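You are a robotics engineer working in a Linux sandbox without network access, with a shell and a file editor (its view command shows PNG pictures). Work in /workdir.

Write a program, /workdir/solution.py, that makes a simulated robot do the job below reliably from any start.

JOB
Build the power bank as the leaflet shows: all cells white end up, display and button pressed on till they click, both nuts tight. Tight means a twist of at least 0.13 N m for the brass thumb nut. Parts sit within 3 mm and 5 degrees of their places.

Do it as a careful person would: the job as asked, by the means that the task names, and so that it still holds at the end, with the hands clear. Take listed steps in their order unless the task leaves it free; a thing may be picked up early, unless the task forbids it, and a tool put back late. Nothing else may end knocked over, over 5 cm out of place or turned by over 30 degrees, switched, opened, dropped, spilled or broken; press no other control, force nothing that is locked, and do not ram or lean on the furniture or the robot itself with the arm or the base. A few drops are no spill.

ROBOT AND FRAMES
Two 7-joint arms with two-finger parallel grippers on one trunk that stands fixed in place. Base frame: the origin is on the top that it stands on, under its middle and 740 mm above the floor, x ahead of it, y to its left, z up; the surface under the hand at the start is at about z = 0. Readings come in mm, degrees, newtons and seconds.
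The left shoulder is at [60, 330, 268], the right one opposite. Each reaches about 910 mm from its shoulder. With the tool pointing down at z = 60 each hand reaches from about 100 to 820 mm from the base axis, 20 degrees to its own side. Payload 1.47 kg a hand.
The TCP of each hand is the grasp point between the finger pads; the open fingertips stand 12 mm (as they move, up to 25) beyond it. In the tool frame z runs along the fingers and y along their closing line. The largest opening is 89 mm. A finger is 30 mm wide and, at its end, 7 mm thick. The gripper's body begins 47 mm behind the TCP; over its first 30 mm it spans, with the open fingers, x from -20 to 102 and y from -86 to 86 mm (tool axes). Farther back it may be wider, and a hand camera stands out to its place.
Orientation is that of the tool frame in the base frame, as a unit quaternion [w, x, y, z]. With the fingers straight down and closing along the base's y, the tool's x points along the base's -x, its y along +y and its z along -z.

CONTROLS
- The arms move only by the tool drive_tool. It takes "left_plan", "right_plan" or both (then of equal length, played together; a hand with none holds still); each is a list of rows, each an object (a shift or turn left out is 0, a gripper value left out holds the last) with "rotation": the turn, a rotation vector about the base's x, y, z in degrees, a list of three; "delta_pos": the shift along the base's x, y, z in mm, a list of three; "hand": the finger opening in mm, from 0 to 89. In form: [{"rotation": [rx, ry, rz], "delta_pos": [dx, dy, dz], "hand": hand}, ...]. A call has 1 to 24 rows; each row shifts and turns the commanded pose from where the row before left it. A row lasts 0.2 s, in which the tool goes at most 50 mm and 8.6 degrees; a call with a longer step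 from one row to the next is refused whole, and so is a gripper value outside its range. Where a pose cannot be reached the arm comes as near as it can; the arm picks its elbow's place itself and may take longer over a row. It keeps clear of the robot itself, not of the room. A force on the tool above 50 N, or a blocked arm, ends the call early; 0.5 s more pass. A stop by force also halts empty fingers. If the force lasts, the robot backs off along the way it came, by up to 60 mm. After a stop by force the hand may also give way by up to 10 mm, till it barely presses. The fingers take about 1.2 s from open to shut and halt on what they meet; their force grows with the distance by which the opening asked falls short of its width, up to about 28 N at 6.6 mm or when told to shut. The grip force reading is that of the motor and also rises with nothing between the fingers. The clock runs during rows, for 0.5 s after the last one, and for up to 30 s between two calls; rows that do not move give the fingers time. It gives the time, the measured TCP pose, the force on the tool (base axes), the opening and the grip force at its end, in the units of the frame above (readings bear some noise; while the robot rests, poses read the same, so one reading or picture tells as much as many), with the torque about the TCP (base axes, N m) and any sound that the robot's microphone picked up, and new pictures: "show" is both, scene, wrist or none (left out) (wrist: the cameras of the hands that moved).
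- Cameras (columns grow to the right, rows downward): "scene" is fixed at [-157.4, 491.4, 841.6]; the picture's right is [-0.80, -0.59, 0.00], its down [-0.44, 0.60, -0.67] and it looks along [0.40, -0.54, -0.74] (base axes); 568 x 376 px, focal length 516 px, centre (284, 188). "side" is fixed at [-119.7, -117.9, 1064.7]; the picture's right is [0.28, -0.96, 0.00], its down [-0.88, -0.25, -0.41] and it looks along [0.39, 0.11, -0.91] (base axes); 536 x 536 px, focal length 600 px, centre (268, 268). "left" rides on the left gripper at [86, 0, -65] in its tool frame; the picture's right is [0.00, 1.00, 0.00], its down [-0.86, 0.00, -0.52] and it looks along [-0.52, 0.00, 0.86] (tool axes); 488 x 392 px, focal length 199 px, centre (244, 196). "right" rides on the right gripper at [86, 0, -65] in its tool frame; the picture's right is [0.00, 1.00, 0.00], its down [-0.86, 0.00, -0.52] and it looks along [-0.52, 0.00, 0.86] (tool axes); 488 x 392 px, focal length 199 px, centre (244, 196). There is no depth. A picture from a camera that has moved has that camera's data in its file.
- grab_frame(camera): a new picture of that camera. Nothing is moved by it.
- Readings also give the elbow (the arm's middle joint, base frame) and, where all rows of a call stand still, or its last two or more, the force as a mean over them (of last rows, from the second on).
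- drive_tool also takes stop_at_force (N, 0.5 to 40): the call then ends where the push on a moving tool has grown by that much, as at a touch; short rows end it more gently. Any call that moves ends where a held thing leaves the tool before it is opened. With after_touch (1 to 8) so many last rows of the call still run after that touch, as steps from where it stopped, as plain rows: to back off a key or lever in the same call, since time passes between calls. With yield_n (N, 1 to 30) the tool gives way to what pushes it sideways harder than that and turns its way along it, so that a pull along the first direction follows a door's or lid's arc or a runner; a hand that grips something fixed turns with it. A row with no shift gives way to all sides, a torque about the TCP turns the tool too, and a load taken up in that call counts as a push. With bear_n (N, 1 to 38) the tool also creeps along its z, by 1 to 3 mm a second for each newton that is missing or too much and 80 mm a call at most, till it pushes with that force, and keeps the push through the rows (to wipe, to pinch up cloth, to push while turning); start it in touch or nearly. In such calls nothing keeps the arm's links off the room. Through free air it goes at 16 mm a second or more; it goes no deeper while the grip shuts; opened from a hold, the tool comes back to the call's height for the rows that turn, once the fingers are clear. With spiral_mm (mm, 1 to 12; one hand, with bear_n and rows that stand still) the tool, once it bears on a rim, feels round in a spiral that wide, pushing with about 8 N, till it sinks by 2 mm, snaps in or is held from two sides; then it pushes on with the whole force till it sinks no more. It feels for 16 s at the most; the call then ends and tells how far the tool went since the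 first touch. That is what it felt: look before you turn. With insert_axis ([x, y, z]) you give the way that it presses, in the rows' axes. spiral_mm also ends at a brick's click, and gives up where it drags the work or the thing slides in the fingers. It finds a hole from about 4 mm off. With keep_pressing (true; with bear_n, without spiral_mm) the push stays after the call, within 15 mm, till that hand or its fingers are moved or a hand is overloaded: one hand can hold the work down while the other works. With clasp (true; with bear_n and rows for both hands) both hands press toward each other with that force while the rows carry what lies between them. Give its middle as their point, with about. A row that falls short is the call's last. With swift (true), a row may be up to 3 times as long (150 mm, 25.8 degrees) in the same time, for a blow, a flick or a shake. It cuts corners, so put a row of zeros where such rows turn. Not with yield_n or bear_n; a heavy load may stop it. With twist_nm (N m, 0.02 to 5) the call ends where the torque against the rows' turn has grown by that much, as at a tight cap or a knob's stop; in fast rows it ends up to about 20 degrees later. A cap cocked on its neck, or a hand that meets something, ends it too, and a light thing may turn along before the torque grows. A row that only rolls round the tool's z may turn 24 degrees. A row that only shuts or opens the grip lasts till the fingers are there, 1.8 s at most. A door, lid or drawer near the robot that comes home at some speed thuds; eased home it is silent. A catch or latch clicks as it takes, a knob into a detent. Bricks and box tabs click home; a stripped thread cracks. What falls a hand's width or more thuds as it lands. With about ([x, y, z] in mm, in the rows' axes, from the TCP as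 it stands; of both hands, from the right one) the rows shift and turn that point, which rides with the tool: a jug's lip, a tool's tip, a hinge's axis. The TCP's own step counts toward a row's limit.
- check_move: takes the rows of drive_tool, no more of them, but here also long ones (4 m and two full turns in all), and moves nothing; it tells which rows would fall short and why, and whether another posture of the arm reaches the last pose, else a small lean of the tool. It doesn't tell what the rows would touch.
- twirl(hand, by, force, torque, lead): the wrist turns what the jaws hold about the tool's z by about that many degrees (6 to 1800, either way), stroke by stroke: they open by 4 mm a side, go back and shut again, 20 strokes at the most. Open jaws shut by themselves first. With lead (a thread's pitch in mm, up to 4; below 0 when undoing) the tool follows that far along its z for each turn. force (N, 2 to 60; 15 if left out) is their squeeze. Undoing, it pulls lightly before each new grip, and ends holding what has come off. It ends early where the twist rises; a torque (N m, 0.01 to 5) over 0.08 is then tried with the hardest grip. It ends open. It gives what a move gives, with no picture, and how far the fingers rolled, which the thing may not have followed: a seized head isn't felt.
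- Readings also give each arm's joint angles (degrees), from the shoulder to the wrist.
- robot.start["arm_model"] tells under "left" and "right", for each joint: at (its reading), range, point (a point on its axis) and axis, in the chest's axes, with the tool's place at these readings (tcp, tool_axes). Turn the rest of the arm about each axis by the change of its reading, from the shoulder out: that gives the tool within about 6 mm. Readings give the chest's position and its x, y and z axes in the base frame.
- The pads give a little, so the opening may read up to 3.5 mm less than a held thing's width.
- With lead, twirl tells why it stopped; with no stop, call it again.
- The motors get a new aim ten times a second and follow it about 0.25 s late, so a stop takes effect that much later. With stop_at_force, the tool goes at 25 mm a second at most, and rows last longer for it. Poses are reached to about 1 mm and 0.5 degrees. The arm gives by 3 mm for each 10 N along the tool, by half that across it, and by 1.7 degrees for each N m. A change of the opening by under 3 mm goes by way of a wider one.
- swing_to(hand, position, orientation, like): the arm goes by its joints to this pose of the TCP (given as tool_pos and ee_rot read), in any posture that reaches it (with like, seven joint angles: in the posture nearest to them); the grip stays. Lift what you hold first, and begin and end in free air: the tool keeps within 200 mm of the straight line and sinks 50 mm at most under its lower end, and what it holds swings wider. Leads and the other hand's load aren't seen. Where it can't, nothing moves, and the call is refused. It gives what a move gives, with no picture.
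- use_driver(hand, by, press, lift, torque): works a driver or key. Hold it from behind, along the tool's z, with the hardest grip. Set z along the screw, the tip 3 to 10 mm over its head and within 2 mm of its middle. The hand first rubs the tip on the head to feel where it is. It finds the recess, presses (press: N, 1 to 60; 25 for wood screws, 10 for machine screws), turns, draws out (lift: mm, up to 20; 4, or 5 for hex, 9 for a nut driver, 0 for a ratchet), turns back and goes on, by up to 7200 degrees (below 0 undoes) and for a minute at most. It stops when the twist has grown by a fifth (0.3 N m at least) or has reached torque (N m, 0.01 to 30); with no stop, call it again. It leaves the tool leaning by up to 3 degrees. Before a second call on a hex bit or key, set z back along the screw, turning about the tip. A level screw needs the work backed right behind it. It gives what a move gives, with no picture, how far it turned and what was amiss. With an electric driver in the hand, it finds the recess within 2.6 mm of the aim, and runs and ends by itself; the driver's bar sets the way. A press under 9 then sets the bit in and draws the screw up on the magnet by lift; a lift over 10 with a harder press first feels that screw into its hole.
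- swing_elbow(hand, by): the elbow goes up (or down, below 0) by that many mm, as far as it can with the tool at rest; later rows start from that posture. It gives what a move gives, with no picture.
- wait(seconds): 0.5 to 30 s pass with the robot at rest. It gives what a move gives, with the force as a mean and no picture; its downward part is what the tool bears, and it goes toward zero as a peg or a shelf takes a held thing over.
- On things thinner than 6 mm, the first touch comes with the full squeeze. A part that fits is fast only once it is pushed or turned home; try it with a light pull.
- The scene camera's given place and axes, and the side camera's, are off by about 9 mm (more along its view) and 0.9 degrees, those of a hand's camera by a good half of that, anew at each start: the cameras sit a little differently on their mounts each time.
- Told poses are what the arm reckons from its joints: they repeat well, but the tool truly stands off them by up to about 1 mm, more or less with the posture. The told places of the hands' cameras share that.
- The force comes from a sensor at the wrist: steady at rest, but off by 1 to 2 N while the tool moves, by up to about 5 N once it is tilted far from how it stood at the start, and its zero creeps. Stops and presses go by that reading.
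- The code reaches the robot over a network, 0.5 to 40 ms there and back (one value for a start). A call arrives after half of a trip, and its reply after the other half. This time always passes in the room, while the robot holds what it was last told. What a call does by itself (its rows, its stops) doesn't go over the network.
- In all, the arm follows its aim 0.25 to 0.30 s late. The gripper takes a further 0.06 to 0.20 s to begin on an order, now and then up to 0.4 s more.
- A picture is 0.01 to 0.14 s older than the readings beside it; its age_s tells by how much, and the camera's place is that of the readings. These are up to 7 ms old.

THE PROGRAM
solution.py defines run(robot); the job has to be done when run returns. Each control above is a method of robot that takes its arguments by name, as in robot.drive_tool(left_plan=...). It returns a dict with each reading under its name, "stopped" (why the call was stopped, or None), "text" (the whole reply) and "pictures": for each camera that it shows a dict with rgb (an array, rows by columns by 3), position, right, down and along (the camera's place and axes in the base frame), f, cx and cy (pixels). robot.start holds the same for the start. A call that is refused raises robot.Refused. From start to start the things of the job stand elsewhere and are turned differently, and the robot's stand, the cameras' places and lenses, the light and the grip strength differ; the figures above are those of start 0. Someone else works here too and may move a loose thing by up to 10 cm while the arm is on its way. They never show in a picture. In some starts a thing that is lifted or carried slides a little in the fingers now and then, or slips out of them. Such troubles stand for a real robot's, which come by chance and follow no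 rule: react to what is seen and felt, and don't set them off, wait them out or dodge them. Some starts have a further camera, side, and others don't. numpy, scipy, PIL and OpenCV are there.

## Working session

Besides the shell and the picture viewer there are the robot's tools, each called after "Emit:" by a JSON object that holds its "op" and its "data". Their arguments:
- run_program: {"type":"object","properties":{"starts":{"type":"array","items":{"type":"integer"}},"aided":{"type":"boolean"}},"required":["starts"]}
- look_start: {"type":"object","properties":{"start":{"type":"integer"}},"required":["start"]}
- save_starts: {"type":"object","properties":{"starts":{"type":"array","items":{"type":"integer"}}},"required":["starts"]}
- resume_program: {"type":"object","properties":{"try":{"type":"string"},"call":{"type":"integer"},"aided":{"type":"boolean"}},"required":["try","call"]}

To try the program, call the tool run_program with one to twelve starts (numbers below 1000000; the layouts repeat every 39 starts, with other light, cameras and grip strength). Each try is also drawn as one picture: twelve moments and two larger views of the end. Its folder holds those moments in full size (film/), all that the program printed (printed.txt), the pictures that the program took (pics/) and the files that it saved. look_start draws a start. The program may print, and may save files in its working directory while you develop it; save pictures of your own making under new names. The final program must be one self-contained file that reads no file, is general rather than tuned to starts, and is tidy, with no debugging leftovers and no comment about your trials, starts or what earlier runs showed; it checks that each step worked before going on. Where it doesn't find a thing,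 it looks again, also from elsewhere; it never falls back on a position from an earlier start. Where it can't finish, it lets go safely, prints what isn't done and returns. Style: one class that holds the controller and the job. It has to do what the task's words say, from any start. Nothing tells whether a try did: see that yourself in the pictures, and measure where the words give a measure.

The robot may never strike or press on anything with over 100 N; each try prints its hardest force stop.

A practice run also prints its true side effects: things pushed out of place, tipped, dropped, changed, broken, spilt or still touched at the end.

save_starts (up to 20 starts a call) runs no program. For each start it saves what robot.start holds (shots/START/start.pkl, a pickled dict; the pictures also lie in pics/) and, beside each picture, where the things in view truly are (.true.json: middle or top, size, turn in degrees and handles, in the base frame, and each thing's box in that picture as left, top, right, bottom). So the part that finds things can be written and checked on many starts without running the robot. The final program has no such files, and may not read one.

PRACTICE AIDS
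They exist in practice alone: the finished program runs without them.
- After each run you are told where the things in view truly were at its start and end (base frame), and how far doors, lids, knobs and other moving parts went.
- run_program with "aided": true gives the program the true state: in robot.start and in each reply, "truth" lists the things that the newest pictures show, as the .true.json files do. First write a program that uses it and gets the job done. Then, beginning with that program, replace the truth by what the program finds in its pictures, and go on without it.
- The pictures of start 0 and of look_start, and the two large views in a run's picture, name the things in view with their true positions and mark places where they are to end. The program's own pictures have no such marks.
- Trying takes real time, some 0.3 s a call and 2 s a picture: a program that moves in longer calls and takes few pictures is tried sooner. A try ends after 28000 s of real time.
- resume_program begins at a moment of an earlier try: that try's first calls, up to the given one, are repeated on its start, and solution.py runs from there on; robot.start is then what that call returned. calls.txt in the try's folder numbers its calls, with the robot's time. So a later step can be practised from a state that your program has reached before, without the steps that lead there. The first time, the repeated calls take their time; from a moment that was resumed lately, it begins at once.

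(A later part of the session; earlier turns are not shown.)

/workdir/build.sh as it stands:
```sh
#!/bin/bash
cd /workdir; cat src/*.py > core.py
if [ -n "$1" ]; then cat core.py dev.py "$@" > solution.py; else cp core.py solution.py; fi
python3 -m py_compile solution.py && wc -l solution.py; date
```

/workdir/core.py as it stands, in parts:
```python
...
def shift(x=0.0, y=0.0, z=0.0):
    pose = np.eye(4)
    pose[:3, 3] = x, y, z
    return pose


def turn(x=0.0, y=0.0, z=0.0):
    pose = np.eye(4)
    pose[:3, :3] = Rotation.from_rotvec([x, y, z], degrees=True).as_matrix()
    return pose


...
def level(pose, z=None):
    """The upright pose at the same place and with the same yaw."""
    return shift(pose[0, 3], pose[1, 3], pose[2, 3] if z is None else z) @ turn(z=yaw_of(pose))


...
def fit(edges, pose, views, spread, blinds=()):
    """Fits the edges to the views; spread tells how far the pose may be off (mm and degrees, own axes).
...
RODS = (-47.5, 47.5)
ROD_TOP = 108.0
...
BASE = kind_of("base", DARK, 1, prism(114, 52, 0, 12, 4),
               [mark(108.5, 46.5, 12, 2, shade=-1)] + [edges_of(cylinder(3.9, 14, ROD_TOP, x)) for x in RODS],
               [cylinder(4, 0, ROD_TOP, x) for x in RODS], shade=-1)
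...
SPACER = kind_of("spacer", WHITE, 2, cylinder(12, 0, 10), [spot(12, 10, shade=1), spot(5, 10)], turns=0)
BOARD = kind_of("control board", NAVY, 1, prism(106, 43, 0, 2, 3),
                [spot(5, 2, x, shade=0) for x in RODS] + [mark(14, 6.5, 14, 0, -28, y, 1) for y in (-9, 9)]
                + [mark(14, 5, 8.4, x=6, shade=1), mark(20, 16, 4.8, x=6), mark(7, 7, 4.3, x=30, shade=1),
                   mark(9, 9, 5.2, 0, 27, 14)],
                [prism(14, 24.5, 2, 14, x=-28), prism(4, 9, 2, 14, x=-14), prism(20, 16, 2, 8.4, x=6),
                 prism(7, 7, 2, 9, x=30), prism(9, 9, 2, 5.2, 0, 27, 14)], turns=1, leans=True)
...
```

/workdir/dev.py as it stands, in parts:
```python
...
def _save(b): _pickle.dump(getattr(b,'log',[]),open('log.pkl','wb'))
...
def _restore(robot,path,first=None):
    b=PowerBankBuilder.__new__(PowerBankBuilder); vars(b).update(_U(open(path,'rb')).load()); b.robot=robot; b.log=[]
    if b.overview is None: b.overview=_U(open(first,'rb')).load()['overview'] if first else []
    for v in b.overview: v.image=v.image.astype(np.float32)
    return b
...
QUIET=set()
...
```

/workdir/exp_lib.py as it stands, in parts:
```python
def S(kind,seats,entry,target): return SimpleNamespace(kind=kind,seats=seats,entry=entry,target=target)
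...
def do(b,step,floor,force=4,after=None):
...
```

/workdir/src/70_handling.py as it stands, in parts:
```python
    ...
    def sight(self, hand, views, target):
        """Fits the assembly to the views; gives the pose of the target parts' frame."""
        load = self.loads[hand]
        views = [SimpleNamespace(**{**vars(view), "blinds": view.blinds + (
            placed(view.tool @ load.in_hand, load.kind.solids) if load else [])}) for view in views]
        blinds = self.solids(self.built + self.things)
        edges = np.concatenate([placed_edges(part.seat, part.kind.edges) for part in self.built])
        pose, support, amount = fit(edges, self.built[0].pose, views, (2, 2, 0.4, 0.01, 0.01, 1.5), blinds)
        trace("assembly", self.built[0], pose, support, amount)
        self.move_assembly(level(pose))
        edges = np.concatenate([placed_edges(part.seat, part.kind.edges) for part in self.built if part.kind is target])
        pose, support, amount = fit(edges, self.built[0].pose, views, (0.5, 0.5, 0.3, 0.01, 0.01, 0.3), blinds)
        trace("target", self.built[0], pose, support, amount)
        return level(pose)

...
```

Emit:
{"op": "resume_program", "data": {"try": "017_start5", "call": 292}}

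```text
start 5: the program ran to its end; ended at 629 s after 176 calls; force stops 0; side effects: none; picture: runs/021_start5/film.png
truly, at the start (base frame, mm): power bank base middle [174.0, -24.0, 54.0], turned 170.0 degrees; green contact plate middle [171.0, -143.0, 8.0], turned -119.0 degrees; black cell holder middle [333.0, -146.0, 12.0], turned -64.0 degrees; purple cell middle [317.0, 315.0, 33.0], turned -166.0 degrees; purple cell middle [255.0, 217.0, 33.0], turned -43.0 degrees; purple cell middle [255.0, 167.0, 33.0], turned 4.0 degrees; purple cell middle [335.0, -24.0, 33.0], turned -143.0 degrees; purple cell middle [98.0, 127.0, 33.0], turned 57.0 degrees; purple cell middle [205.0, 217.0, 33.0], turned 145.0 degrees; purple cell middle [205.0, 167.0, 33.0], turned -168.0 degrees; purple cell middle [205.0, 117.0, 33.0], turned -121.0 degrees; orange cell cap middle [331.0, -353.0, 7.0], turned -153.0 degrees; white spacer middle [436.0, -153.0, 5.0], turned -25.0 degrees; white spacer middle [384.0, -60.0, 5.0], turned 11.0 degrees; blue control board middle [306.0, 187.0, 11.0], turned -92.0 degrees; silver case middle [411.0, 34.0, 40.0], turned 80.0 degrees
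truly, at the end (base frame, mm): power bank base middle [174.0, -23.0, 54.0], turned 170.0 degrees; green contact plate middle [174.0, -23.0, 5.0], turned -10.0 degrees; black cell holder middle [173.0, -23.0, 20.0], turned -10.0 degrees; purple cell middle [206.0, -18.0, 40.0], turned 111.0 degrees; purple cell middle [186.0, -15.0, 40.0], turned -2.0 degrees; purple cell middle [165.0, -11.0, 40.0], turned -127.0 degrees; purple cell middle [182.0, -36.0, 40.0], turned 58.0 degrees; purple cell middle [141.0, -28.0, 40.0], turned 121.0 degrees; purple cell middle [144.0, -8.0, 40.0], turned -147.0 degrees; purple cell middle [161.0, -32.0, 40.0], turned -119.0 degrees; orange cell cap middle [174.0, -23.0, 68.0], turned 170.0 degrees; white spacer middle [436.0, -153.0, 5.0], turned -25.0 degrees; white spacer middle [384.0, -60.0, 5.0], turned 11.0 degrees; blue control board middle [306.0, 187.0, 11.0], turned -92.0 degrees; silver case middle [411.0, 34.0, 40.0], turned 80.0 degrees; grey top plate middle [430.0, 197.0, 12.0], turned -95.0 degrees
3 0.4)(0.1 -0.0)settled [-0.06 0.05 27.03|0.11 -0.03 -0.21]
entry False [0.03 0.02 27.63|0.11 -0.03 -0.21] [-0.2 -0.1 -0.5]
seat False 22.63 [-0.3 -0.1 -0.5] [0.0, -0.06, 0.01]
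== checkpoint cell call 326 t 456.7
--- cell 326 456.7
  width 18.0 [-0.4  0.2  0.2]
  target base (173.1 -23.5 -0.4 y170.0 t0.0) [0.14 0.10 0.04|-0.00 0.00 0.02] 0.32/207
  load [0.55 -0.02 -0.10|-0.10 -0.15 0.00] now [0.21 -0.02 -77.37|-0.21 -0.04 0.10] 0.50/84
  target base (173.4 -23.5 -0.3 y170.1 t0.0) [0.13 0.06 0.14|-0.00 0.00 0.12] 0.36/354
(0.2 0.1)settled [-0.22 -0.04 26.80|-0.10 -0.16 -0.08]
entry False [0.39 0.00 27.90|-0.10 -0.16 -0.08] [-0.2  0.1 -0.5]
seat False 21.90 [ 0.2  0.3 -0.4] [-0.07, -0.09, 0.02]
== checkpoint cell call 358 t 492.8
--- cell 358 492.8
  width 18.0 [-0.4  0.   0.2]
  target base (173.3 -23.9 -0.5 y169.9 t0.0) [-0.08 0.10 0.02|-0.00 0.00 -0.02] 0.27/154
  load [0.09 -0.24 -0.38|-0.14 -0.09 -0.00] now [0.61 -0.25 -77.17|-0.14 -0.09 -0.06] 0.52/84
  target base (173.4 -23.9 -0.2 y169.9 t0.0) [0.06 0.13 0.07|-0.00 0.00 -0.06] 0.24/314
(0.4 0.0)(0.3 0.2)(-0.0 0.4)(-0.1 0.1)settled [0.08 -0.14 26.54|-0.14 -0.09 0.06]
entry False [0.51 -0.41 28.24|-0.14 -0.09 0.06] [-0.1  0.1 -0.3]
seat False 21.84 [-0.2  0.2 -0.4] [-0.05, -0.04, 0.02]
== checkpoint cell call 393 t 532.8
--- cell 393 532.8
  width 18.0 [-0.2 -0.1  0. ]
  target base (173.0 -23.7 -0.2 y169.9 t0.0) [0.13 -0.10 0.05|-0.00 -0.00 0.02] 0.22/142
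  load [0.61 -0.07 -0.54|-0.07 -0.01 -0.00] now [0.61 -0.07 -77.61|0.04 0.23 0.00] 0.43/84
  target base (173.0 -23.6 0.1 y169.9 t0.0) [0.19 -0.06 0.08|-0.00 -0.00 0.10] 0.23/232
(0.7 0.3)(-0.0 -0.4)(0.1 0.0)settled [-0.06 -0.05 27.03|-0.02 -0.02 0.03]
entry True [0.48 -0.02 29.23|-0.02 -0.02 0.03] [ 0.   0.  -0.4]
harder False [0.52 -0.11 28.03|-0.02 -0.02 0.03] [-0.2  0.  -0.5]
seat False 21.73 [-0.4 -0.1 -0.3] [0.0, -0.07, 0.03]
== checkpoint cell call 428 t 575.1
touch 10.5 10.5 True 72.78
--- cell cap 432 582.4
  width 45.3 [-0.2 -0.2  0.2]
  target base (173.7 -23.4 0.6 y170.1 t0.0) [-0.33 -0.10 -0.09|0.00 0.00 0.05] 0.57/191
  load [-0.05 0.01 -0.09|-0.11 -0.20 -0.22] now [0.40 0.01 -24.49|-0.06 0.02 0.08] 0.82/276
  target base (173.7 -23.5 0.9 y169.9 t0.0) [-0.24 -0.01 -0.10|-0.00 -0.00 -0.03] 0.55/322
(-0.3 0.5)(-0.3 0.2)(-0.1 0.7)(-0.1 0.3)settled [-0.18 0.23 48.74|0.18 -0.07 0.10]
entry False [-0.44 -0.02 103.84|0.18 -0.07 0.10] [-0.2 -0.5 -0.5]
seat True 60.24 [-0.7 -0.3  0.8] [0.06, -0.04, 0.01]
== checkpoint cell cap call 468 t 629.1
```

```bash
cd /workdir && grep -E "settled|entry|harder|seat|load|checkp" runs/021_start5/printed.txt | head -24
```

```text
  load [0.74 -0.37 -0.53|-0.14 -0.09 -0.00] now [0.19 -0.37 -77.30|-0.25 -0.08 0.04] 0.51/84
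(-0.1 -0.2)(0.3 0.4)(0.1 -0.0)settled [-0.06 0.05 27.03|0.11 -0.03 -0.21]
entry False [0.03 0.02 27.63|0.11 -0.03 -0.21] [-0.2 -0.1 -0.5]
seat False 22.63 [-0.3 -0.1 -0.5] [0.0, -0.06, 0.01]
== checkpoint cell call 326 t 456.7
  load [0.55 -0.02 -0.10|-0.10 -0.15 0.00] now [0.21 -0.02 -77.37|-0.21 -0.04 0.10] 0.50/84
(0.2 0.1)settled [-0.22 -0.04 26.80|-0.10 -0.16 -0.08]
entry False [0.39 0.00 27.90|-0.10 -0.16 -0.08] [-0.2  0.1 -0.5]
seat False 21.90 [ 0.2  0.3 -0.4] [-0.07, -0.09, 0.02]
== checkpoint cell call 358 t 492.8
  load [0.09 -0.24 -0.38|-0.14 -0.09 -0.00] now [0.61 -0.25 -77.17|-0.14 -0.09 -0.06] 0.52/84
(0.4 0.0)(0.3 0.2)(-0.0 0.4)(-0.1 0.1)settled [0.08 -0.14 26.54|-0.14 -0.09 0.06]
entry False [0.51 -0.41 28.24|-0.14 -0.09 0.06] [-0.1  0.1 -0.3]
seat False 21.84 [-0.2  0.2 -0.4] [-0.05, -0.04, 0.02]
== checkpoint cell call 393 t 532.8
  load [0.61 -0.07 -0.54|-0.07 -0.01 -0.00] now [0.61 -0.07 -77.61|0.04 0.23 0.00] 0.43/84
(0.7 0.3)(-0.0 -0.4)(0.1 0.0)settled [-0.06 -0.05 27.03|-0.02 -0.02 0.03]
entry True [0.48 -0.02 29.23|-0.02 -0.02 0.03] [ 0.   0.  -0.4]
harder False [0.52 -0.11 28.03|-0.02 -0.02 0.03] [-0.2  0.  -0.5]
seat False 21.73 [-0.4 -0.1 -0.3] [0.0, -0.07, 0.03]
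== checkpoint cell call 428 t 575.1
  load [-0.05 0.01 -0.09|-0.11 -0.20 -0.22] now [0.40 0.01 -24.49|-0.06 0.02 0.08] 0.82/276
(-0.3 0.5)(-0.3 0.2)(-0.1 0.7)(-0.1 0.3)settled [-0.18 0.23 48.74|0.18 -0.07 0.10]
entry False [-0.44 -0.02 103.84|0.18 -0.07 0.10] [-0.2 -0.5 -0.5]
```

```bash
cd /workdir && python3 - <<'E'
p='src/70_handling.py'; s=open(p).read()
s=s.replace("pose, support, amount = fit(edges, self.built[0].pose, views, (2, 2, 0.4,","pose, support, amount = fit(edges, level(self.built[0].pose, 0), views, (2, 2, 0.3,")
open(p,'w').write(s)
E
cat > exp_a.py <<'E'
def press(b,hand,frame):
    for f in (6,6,6,6):
        pass
def run(robot):
    b=_restore(robot,'/workdir/runs/021_start5/state_0468.pkl'); QUIET.update(['assembly','pick short'])
    b.built[-1].seat[2,3]=61
    try:
        for x in RODS: do(b,S(SPACER,[shift(x,0,75)],ROD_TOP,BASE),68)
        do(b,S(BOARD,[shift(z=85),shift(z=85)@turn(z=180)],ROD_TOP,BASE),78)
    finally: _save(b)
E
./build.sh exp_lib.py exp_a.py
```

```text
1328 solution.py
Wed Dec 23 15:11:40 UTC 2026
```

Emit:
{"op": "resume_program", "data": {"try": "021_start5", "call": 468}}

```text
start 5: the program ran to its end; ended at 751 s after 101 calls; force stops 0; side effects: none; picture: runs/022_start5/film.png
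truly, at the start (base frame, mm): power bank base middle [174.0, -24.0, 54.0], turned 170.0 degrees; green contact plate middle [171.0, -143.0, 8.0], turned -119.0 degrees; black cell holder middle [333.0, -146.0, 12.0], turned -64.0 degrees; purple cell middle [317.0, 315.0, 33.0], turned -166.0 degrees; purple cell middle [255.0, 217.0, 33.0], turned -43.0 degrees; purple cell middle [255.0, 167.0, 33.0], turned 4.0 degrees; purple cell middle [335.0, -24.0, 33.0], turned -143.0 degrees; purple cell middle [98.0, 127.0, 33.0], turned 57.0 degrees; purple cell middle [205.0, 217.0, 33.0], turned 145.0 degrees; purple cell middle [205.0, 167.0, 33.0], turned -168.0 degrees; purple cell middle [205.0, 117.0, 33.0], turned -121.0 degrees; orange cell cap middle [331.0, -353.0, 7.0], turned -153.0 degrees; white spacer middle [436.0, -153.0, 5.0], turned -25.0 degrees; white spacer middle [384.0, -60.0, 5.0], turned 11.0 degrees; blue control board middle [306.0, 187.0, 11.0], turned -92.0 degrees; silver case middle [411.0, 34.0, 40.0], turned 80.0 degrees
truly, at the end (base frame, mm): power bank base middle [174.0, -23.0, 54.0], turned 170.0 degrees; green contact plate middle [174.0, -23.0, 5.0], turned -10.0 degrees; black cell holder middle [173.0, -23.0, 20.0], turned -10.0 degrees; purple cell middle [206.0, -18.0, 40.0], turned 111.0 degrees; purple cell middle [186.0, -15.0, 40.0], turned -2.0 degrees; purple cell middle [165.0, -11.0, 40.0], turned -127.0 degrees; purple cell middle [182.0, -36.0, 40.0], turned 58.0 degrees; purple cell middle [141.0, -28.0, 40.0], turned 121.0 degrees; purple cell middle [144.0, -8.0, 40.0], turned -147.0 degrees; purple cell middle [161.0, -32.0, 40.0], turned -119.0 degrees; orange cell cap middle [174.0, -23.0, 68.0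], turned 170.0 degrees; white spacer middle [128.0, -15.0, 80.0], turned 42.0 degrees; blue control board middle [174.0, -23.0, 92.0], turned -10.0 degrees; silver case middle [411.0, 34.0, 40.0], turned 80.0 degrees; grey top plate middle [430.0, 197.0, 12.0], turned -95.0 degrees; charge display middle [434.0, -241.0, 5.0], turned -127.0 degrees
--- spacer 468 629.1
  refit spacer (383.8 -59.8 -0.1 y-1.2 t0.0) [0.19 0.04 0.00|0.00 0.00 0.00] 0.75/43
  refit spacer (383.8 -59.8 -0.1 y-1.2 t0.0) [0.04 -0.02 -0.04|0.00 0.00 0.00] 0.74/108
  width 11.7 [-0.2 -0.1 -0.2]
  target base (173.5 -23.5 -0.1 y169.9 t0.0) [-0.16 -0.06 -0.14|0.00 -0.00 0.07] 0.47/189
  load [1.00 0.08 0.04|-0.04 0.41 0.00] now [0.93 0.08 -26.51|-0.12 0.49 0.06] 0.60/48
  target base (173.6 -23.5 -0.1 y169.9 t0.0) [-0.14 -0.07 -0.22|-0.00 -0.00 0.06] 0.52/378
(0.1 0.3)(0.2 -0.1)settled [0.14 0.20 35.40|0.10 -0.09 0.10]
entry False [0.44 0.17 103.50|0.10 -0.09 0.10] [-0.2 -0.2 -0.1]
seat True 74.10 [-0.5 -0.1  0.8] [0.03, -0.08, 0.01]
  refit spacer (220.7 -31.6 74.0 y94.9 t0.0) [0.16 -0.41 -0.02|0.03 -0.02 0.00] 0.65/50
== checkpoint spacer call 501 t 667.3
--- spacer 501 667.3
  refit spacer (436.1 -152.7 0.0 y0.3 t0.0) [0.17 0.09 0.00|0.00 0.00 0.00] 0.76/43
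  refit spacer (436.1 -152.6 0.1 y0.3 t0.0) [-0.08 0.10 0.04|0.00 0.00 0.00] 0.74/108
  width 12.0 [-0.3 -0.1 -0.2]
  target base (173.8 -23.6 0.1 y169.9 t0.0) [-0.18 -0.07 -0.04|0.00 -0.00 0.08] 0.53/51
  load [0.46 -0.07 -0.12|0.02 -0.16 0.00] now [1.00 -0.07 -26.44|-0.08 -0.10 0.11] 0.43/52
  target base (173.7 -23.5 -0.1 y169.9 t0.0) [-0.06 -0.09 -0.14|-0.00 0.00 0.11] 0.50/196
(-0.3 0.6)(-0.0 0.2)settled [-0.19 0.10 35.14|0.02 0.21 -0.06]
entry False [0.33 -0.02 103.34|0.02 0.21 -0.06] [-0.3  0.1 -0.1]
seat True 74.34 [-0.6 -0.4  0.5] [0.02, -0.06, 0.02]
  refit spacer (127.4 -14.9 74.8 y124.9 t0.1) [-0.05 -0.55 0.51|0.04 -0.04 0.00] 0.69/51
== checkpoint spacer call 534 t 707.6
--- control board 534 707.6
  refit board (307.2 186.9 5.1 y-91.9 t11.5) [0.25 -0.22 1.07|-0.27 -0.54 -0.03] 0.58/245
  refit board (307.5 187.4 4.1 y-91.9 t12.1) [-0.52 0.07 -1.00|0.62 0.55 -0.04] 0.60/486
  width 24.0 [ 0.7 -0.2 -0.3]
  target base (173.7 -23.8 0.1 y169.9 t0.0) [-0.10 -0.15 -0.04|-0.00 -0.00 0.04] 0.68/72
  load [0.46 -0.28 0.33|-0.22 0.00 -0.38] now [-28.25 0.28 -29.12|-0.16 -0.25 179.61] 0.62/213
  target base (173.8 -23.8 0.2 y169.9 t0.0) [0.07 -0.14 -0.06|0.00 -0.00 0.03] 0.67/126
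(0.3 0.3)(0.0 -0.0)settled [-0.03 0.03 25.68|-0.04 0.11 0.20]
entry False [-0.03 -0.03 103.89|-0.16 0.10 0.20] [-0.1 -0.2 -0.7]
seat True 84.69 [ 0.  -0.3  0.2] [0.0, 0.01, 0.01]
  refit board (173.8 -23.4 84.1 y-9.8 t0.1) [-0.15 0.40 -0.79|-0.13 0.02 0.34] 0.64/243
== checkpoint control board call 569 t 750.8
```

```bash
cd /workdir && ls && wc -l src/*.py dev.py exp_lib.py exp_a.py && cat src/10_geometry.py src/20_robot.py
```

```text
__pycache__
build.sh
bundle0.py
bundle1.py
bundle2.py
calib0.pkl
carve.pkl
carve.py
carvev.py
cols.py
core.py
data.py
det1.py
det2.py
det3.py
dev.py
dev_load.py
dims.py
exp_a.py
exp_b.py
exp_collect.py
exp_lib.py
exp_survey.py
fing.py
kin0.py
lib0.py
lib1.py
m1.py
models0.py
ortho.py
parts1.py
pics
poses1.pkl
post.py
runs
shots
solution.py
sph.py
src
start0
t1.py
t2.py
t3.py
t4.py
t5.py
tools.py
v
vd.py
  115 src/10_geometry.py
  131 src/20_robot.py
  155 src/30_edges.py
  118 src/35_parts.py
  214 src/40_finding.py
  243 src/50_motion.py
   90 src/60_seeing.py
  167 src/70_handling.py
   54 dev.py
   31 exp_lib.py
   10 exp_a.py
 1328 total
import cv2
import numpy as np
from scipy.spatial.transform import Rotation
from types import SimpleNamespace

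# ----------------------------------------------------------------------------------------------
# Poses (4 x 4, mm and degrees) and solids
# ----------------------------------------------------------------------------------------------

HANDS = ("left", "right")
DOWN = np.diag([-1.0, 1.0, -1.0, 1.0])


def shift(x=0.0, y=0.0, z=0.0):
    pose = np.eye(4)
    pose[:3, 3] = x, y, z
    return pose


def turn(x=0.0, y=0.0, z=0.0):
    pose = np.eye(4)
    pose[:3, :3] = Rotation.from_rotvec([x, y, z], degrees=True).as_matrix()
    return pose


def inverse(pose):
    result = np.eye(4)
    result[:3, :3] = pose[:3, :3].T
    result[:3, 3] = -pose[:3, :3].T @ pose[:3, 3]
    return result


def apply(pose, points):
    """Points (n, 3) moved by one pose, or by each of a stack of poses."""
    return np.asarray(points) @ np.swapaxes(pose[..., :3, :3], -1, -2) + pose[..., None, :3, 3]


def step_between(start, end):
    """Shift and rotation vector from one pose to another, in the axes that both are given in."""
    rotation = Rotation.from_matrix(end[:3, :3] @ start[:3, :3].T).as_rotvec(degrees=True)
    return end[:3, 3] - start[:3, 3], rotation


def stepped(pose, delta, rotation):
    result = turn(*rotation) @ pose
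    result[:3, 3] = pose[:3, 3] + delta
    return result


def poses_between(start, end, mm, degrees):
    delta, rotation = step_between(start, end)
    count = max(1, int(np.ceil(max(np.linalg.norm(delta) / mm, np.linalg.norm(rotation) / degrees))))
    return [stepped(start, delta * k / count, rotation * k / count) for k in range(1, count + 1)]


def yaw_of(pose):
    return np.degrees(np.arctan2(pose[1, 0], pose[0, 0]))


def tilt_of(pose):
    return np.degrees(np.arccos(np.clip(abs(pose[2, 2]), 0, 1)))


def level(pose, z=None):
    """The upright pose at the same place and with the same yaw."""
    return shift(pose[0, 3], pose[1, 3], pose[2, 3] if z is None else z) @ turn(z=yaw_of(pose))


def distance(a, b):
    return float(np.linalg.norm(a[:3, 3] - b[:3, 3]))


def prism(length, width, bottom, top, radius=0.0, x=0.0, y=0.0):
    """An upright block with rounded corners; a cylinder if the radius is half its width."""
    return SimpleNamespace(pose=shift(x, y, (bottom + top) / 2), radius=radius,
                           half=np.array([length, width, top - bottom]) / 2)


def cylinder(diameter, bottom, top, x=0.0, y=0.0):
    return prism(diameter, diameter, bottom, top, diameter / 2, x, y)


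def placed(pose, solids):
    return [SimpleNamespace(pose=pose @ s.pose, radius=s.radius, half=s.half) for s in solids]


def depth_outside(solid, points):
    """Signed distance of points from a solid."""
    local = np.abs((points - solid.pose[:3, 3]) @ solid.pose[:3, :3]) - solid.half
    x, y, z = local[..., 0] + solid.radius, local[..., 1] + solid.radius, local[..., 2]
    flat = np.hypot(np.maximum(x, 0), np.maximum(y, 0)) + np.minimum(np.maximum(x, y), 0) - solid.radius
    return np.hypot(np.maximum(flat, 0), np.maximum(z, 0)) + np.minimum(np.maximum(flat, z), 0)


def gap_to(solids, centres, radii, limit=40.0):
    """Smallest gap, up to limit, between the solids and each set of balls (..., n, 3)."""
    gap = np.full(centres.shape[:-2], limit)
    low, high = centres.reshape(-1, 3).min(0), centres.reshape(-1, 3).max(0)
    for solid in solids:
        reach = np.abs(solid.pose[:3, :3]) @ solid.half + limit + np.max(radii)
        if (solid.pose[:3, 3] + reach > low).all() and (solid.pose[:3, 3] - reach < high).all():
            gap = np.minimum(gap, (depth_outside(solid, centres) - radii).min(-1))
    return gap


def gap_between(centres, radii, others, other_radii):
    """Smallest gap between two sets of balls."""
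    apart = np.linalg.norm(centres[..., :, None, :] - others[..., None, :, :], axis=-1)
    return (apart - radii[:, None] - other_radii).min((-1, -2))


def grid(*axes):
    return np.stack(np.meshgrid(*axes, indexing="ij"), -1).reshape(-1, len(axes)).astype(float)


# ----------------------------------------------------------------------------------------------
# The robot's shape and kinematics
# ----------------------------------------------------------------------------------------------

# Balls that cover the right arm with all joints at zero: link, centre from the arm's foot, radius.
ARM_BALLS = np.array([
    (1, 0, 0, 267, 52), (2, 0, 72, 267, 52), (2, 0, 72, 330, 50), (2, 0, 72, 390, 55), (2, 0, 0, 435, 48),
    (3, 5, 0, 480, 46), (3, 30, 0, 525, 48), (3, 52, 15, 561, 52),
    (4, 52, -72, 561, 62), (4, 15, -68, 600, 56), (4, -25, -62, 640, 56), (4, -25, -15, 675, 46),
    (4, -25, 0, 715, 44), (5, -25, 0, 750, 42), (5, -25, -35, 795, 42), (5, -25, -70, 845, 38),
    (5, -25, -70, 903, 45), (6, -25, 5, 903, 48), (6, -65, 0, 903, 45), (6, -101, 0, 895, 52),
    (6, -101, 0, 950, 42), (7, -101, 0, 985, 44)], float)
ARM_LINKS, ARM_RADII = ARM_BALLS[:, 0].astype(int), ARM_BALLS[:, 4]
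ARM_FOOT = [cylinder(130, 0, 14), cylinder(96, 0, 267), prism(60, 60, 0, 60, 10, x=-60)]
CAMERA_POST = [cylinder(100, 0, 70), prism(172, 76, 60, 150, 25, x=-20)] + placed(
    shift(-15, 0, 150) @ turn(y=-14), [cylinder(44, 0, 640), prism(150, 150, 590, 740, 20)])
NOMINAL_MOUNT = np.array([[0, -0.8559, -0.5172, 86], [1, 0, 0, 0], [0, -0.5172, 0.8559, -65], [0, 0, 0, 1.0]])
FINGER_HALF_WIDTH = 16.0


def tip_reach(opening):
    """How far the fingertips stand beyond the TCP; the fingers move on an arc."""
    return np.sqrt(55.0 ** 2 - ((opening - 17.0) / 2) ** 2) - 29.8


def gripper_balls(opening):
    """Balls (x, y, z, radius) that cover the gripper in the tool frame, finest at the fingertips."""
    inner, tip = opening / 2, tip_reach(opening)
    elbow = np.array([np.interp(opening, (10, 45, 89), v) for v in ((51, 67, 82), (-44, -53, -71))])
    knuckle = np.array([inner + 11, tip - 47])
    across = np.linspace(-15, 15, 6)
    half = [grid(across, (inner + 1, inner + 6), (tip - 1, tip - 7), [1]),
            grid(across[[0, 2, 3, 5]], (inner + 2, inner + 10.5), (tip - 16, tip - 26, tip - 36), [2]),
            grid((-8, 8), [knuckle[0]], [knuckle[1]], [9]),
            [(0, *(knuckle + (elbow - knuckle) * s), 10) for s in (0.35, 0.7, 1.0)],
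            grid((-10, 10), (14, 40), [-60], [13]), grid([0], [26], (-80, -110, -140), [32]),
            grid((-47,), [7], (-95, -115), [13]), grid((90, 104), [6], (-78, -88), [12])]
    half = np.concatenate([np.asarray(part, float) for part in half])
    middle = [(0, 0, -125, 38), (0, 0, -155, 40), (45, 0, -114, 8), (62, 0, -104, 8), (77, 0, -95, 8)]
    return np.concatenate([half, half * (1, -1, 1, 1), middle])


def gripper_blinds(opening):
    """Blocks that stand for the gripper where it hides things from its own camera."""
    inner, tip = opening / 2 - 0.5, tip_reach(opening) - 2
    fingers = [block for side in (-1, 1) for block in (
        prism(32, 13, tip - 41, tip, y=side * (inner + 6.5)), prism(32, 60, -80, tip - 33, y=side * (inner + 33)))]
    return fingers + [prism(50, 110, -160, -47)]


def link_poses(points, axes, angles):
    """Displacement (n, 8, 4, 4) of each link for n sets of joint angles."""
    angles = np.radians(np.atleast_2d(angles))[..., None, None]
    cross = np.cross(np.eye(3), axes[:, None])
    joints = np.tile(np.eye(4), (len(angles), 7, 1, 1))
    joints[..., :3, :3] += np.sin(angles) * cross + (1 - np.cos(angles)) * (cross @ cross)
    joints[..., :3, 3] = points - (joints[..., :3, :3] @ points[..., None])[..., 0]
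    links = [np.broadcast_to(np.eye(4), joints[:, 0].shape)]
    for k in range(7):
        links.append(links[-1] @ joints[:, k])
    return np.stack(links, 1)


def arm_from(model, chest):
    """The arm's description, brought to the posture with all joints at zero."""
    axes = np.array(model["axis"]) / np.linalg.norm(model["axis"], axis=1)[:, None]
    points = np.array(model["point"]) + chest
    links = link_poses(points, axes, -np.array(model["at"]))[0]
    tool = shift(*(model["tcp"] + chest))
    tool[:3, :3] = Rotation.from_matrix(np.array(model["tool_axes"]).T).as_matrix()
    side = np.sign(axes[0, 2])
    foot = points[0] * (1, 1, 0)
    return SimpleNamespace(points=apply(links[1:], points[:, None])[:, 0], tool=links[7] @ tool,
                           axes=(links[1:, :3, :3] @ axes[..., None])[..., 0], side=side, foot=foot,
                           limits=np.array(model["range"]), balls=ARM_BALLS[:, 1:4] * (1, side, 1) + foot)


def arm_state(arm, angles):
    """Tool poses and the centres of the arm's balls for sets of joint angles."""
    links = link_poses(arm.points, arm.axes, angles)
    return links[:, 7] @ arm.tool, apply(links[:, ARM_LINKS], arm.balls[:, None])[:, :, 0]


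def solve_joints(arm, target, angles, rounds):
    """Moves each set of joint angles to the target by the least motion; tells which got there."""
    angles = np.array(angles, float).reshape(-1, 7)
    for _ in range(rounds + 1):
        links = link_poses(arm.points, arm.axes, angles)
        tool = links[:, 7] @ arm.tool
        axes = (links[:, 1:, :3, :3] @ arm.axes[..., None])[..., 0]
        lever = tool[:, None, :3, 3] - apply(links[:, 1:], arm.points[:, None])[:, :, 0]
        columns = np.concatenate([np.cross(axes, lever) / 300, axes], -1)
        rotation = Rotation.from_matrix(target[:3, :3] @ tool[:, :3, :3].transpose(0, 2, 1)).as_rotvec()
        error = np.c_[(target[:3, 3] - tool[:, :3, 3]) / 300, rotation]
        normal = columns.transpose(0, 2, 1) @ columns + 1e-4 * np.eye(6)
        change = (columns @ np.linalg.solve(normal, error[..., None]))[..., 0]
        angles += np.degrees(change / np.maximum(1, np.abs(change).max(1) / 0.5)[:, None])
    return angles, np.linalg.norm(error, axis=1) < 2e-3


def postures_for(arm, target, near):
    """Distinct postures in which the arm reaches the target, the elbow swung to various sides."""
    offset = target[:3, 3] - 200 * target[:3, 2] - arm.foot
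    heading = np.degrees(np.arctan2(offset[1] * arm.side, offset[0]))
    seeds = [(heading - swivel * share, lean, swivel, 120, 0, 70, 0)
             for swivel, share in ((0, 0), (25, 0), (-25, 0), (45, 0.6), (-45, 0.6), (90, 0.6), (-90, 0.6))
             for lean in (-25, 30)]
    if np.hypot(*offset[:2]) < 330:
        seeds += [(heading - swivel, 10, swivel, 150, flip, -20, 0)
                  for swivel in (0, 70, -70) for flip in (150, -150, 100, -100)]
    seeds = np.array(seeds + [near], float)
    tools = arm_state(arm, seeds)[0][:, :3]
    roll = np.arctan2(tools[..., 1] @ target[:3, 0], tools[..., 0] @ target[:3, 0])
    seeds[:, 6] += np.degrees(roll) * arm.side
    angles, reached = solve_joints(arm, target, seeds, 14)
    angles[:, ::2] = (angles[:, ::2] + 180) % 360 - 180
    distinct = []
    for posture in angles[reached & (joint_room(arm, angles) > 3)]:
        if all(np.abs(posture - other).max() > 8 for other in distinct):
            distinct.append(posture)
    return np.array(distinct).reshape(-1, 7)


def joint_room(arm, angles):
    return np.minimum(angles - arm.limits[:, 0], arm.limits[:, 1] - angles).min(-1)


def joint_line(start, end, degrees=3.0):
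    return np.linspace(start, end, 2 + int(np.abs(end - start).max() / degrees))
```

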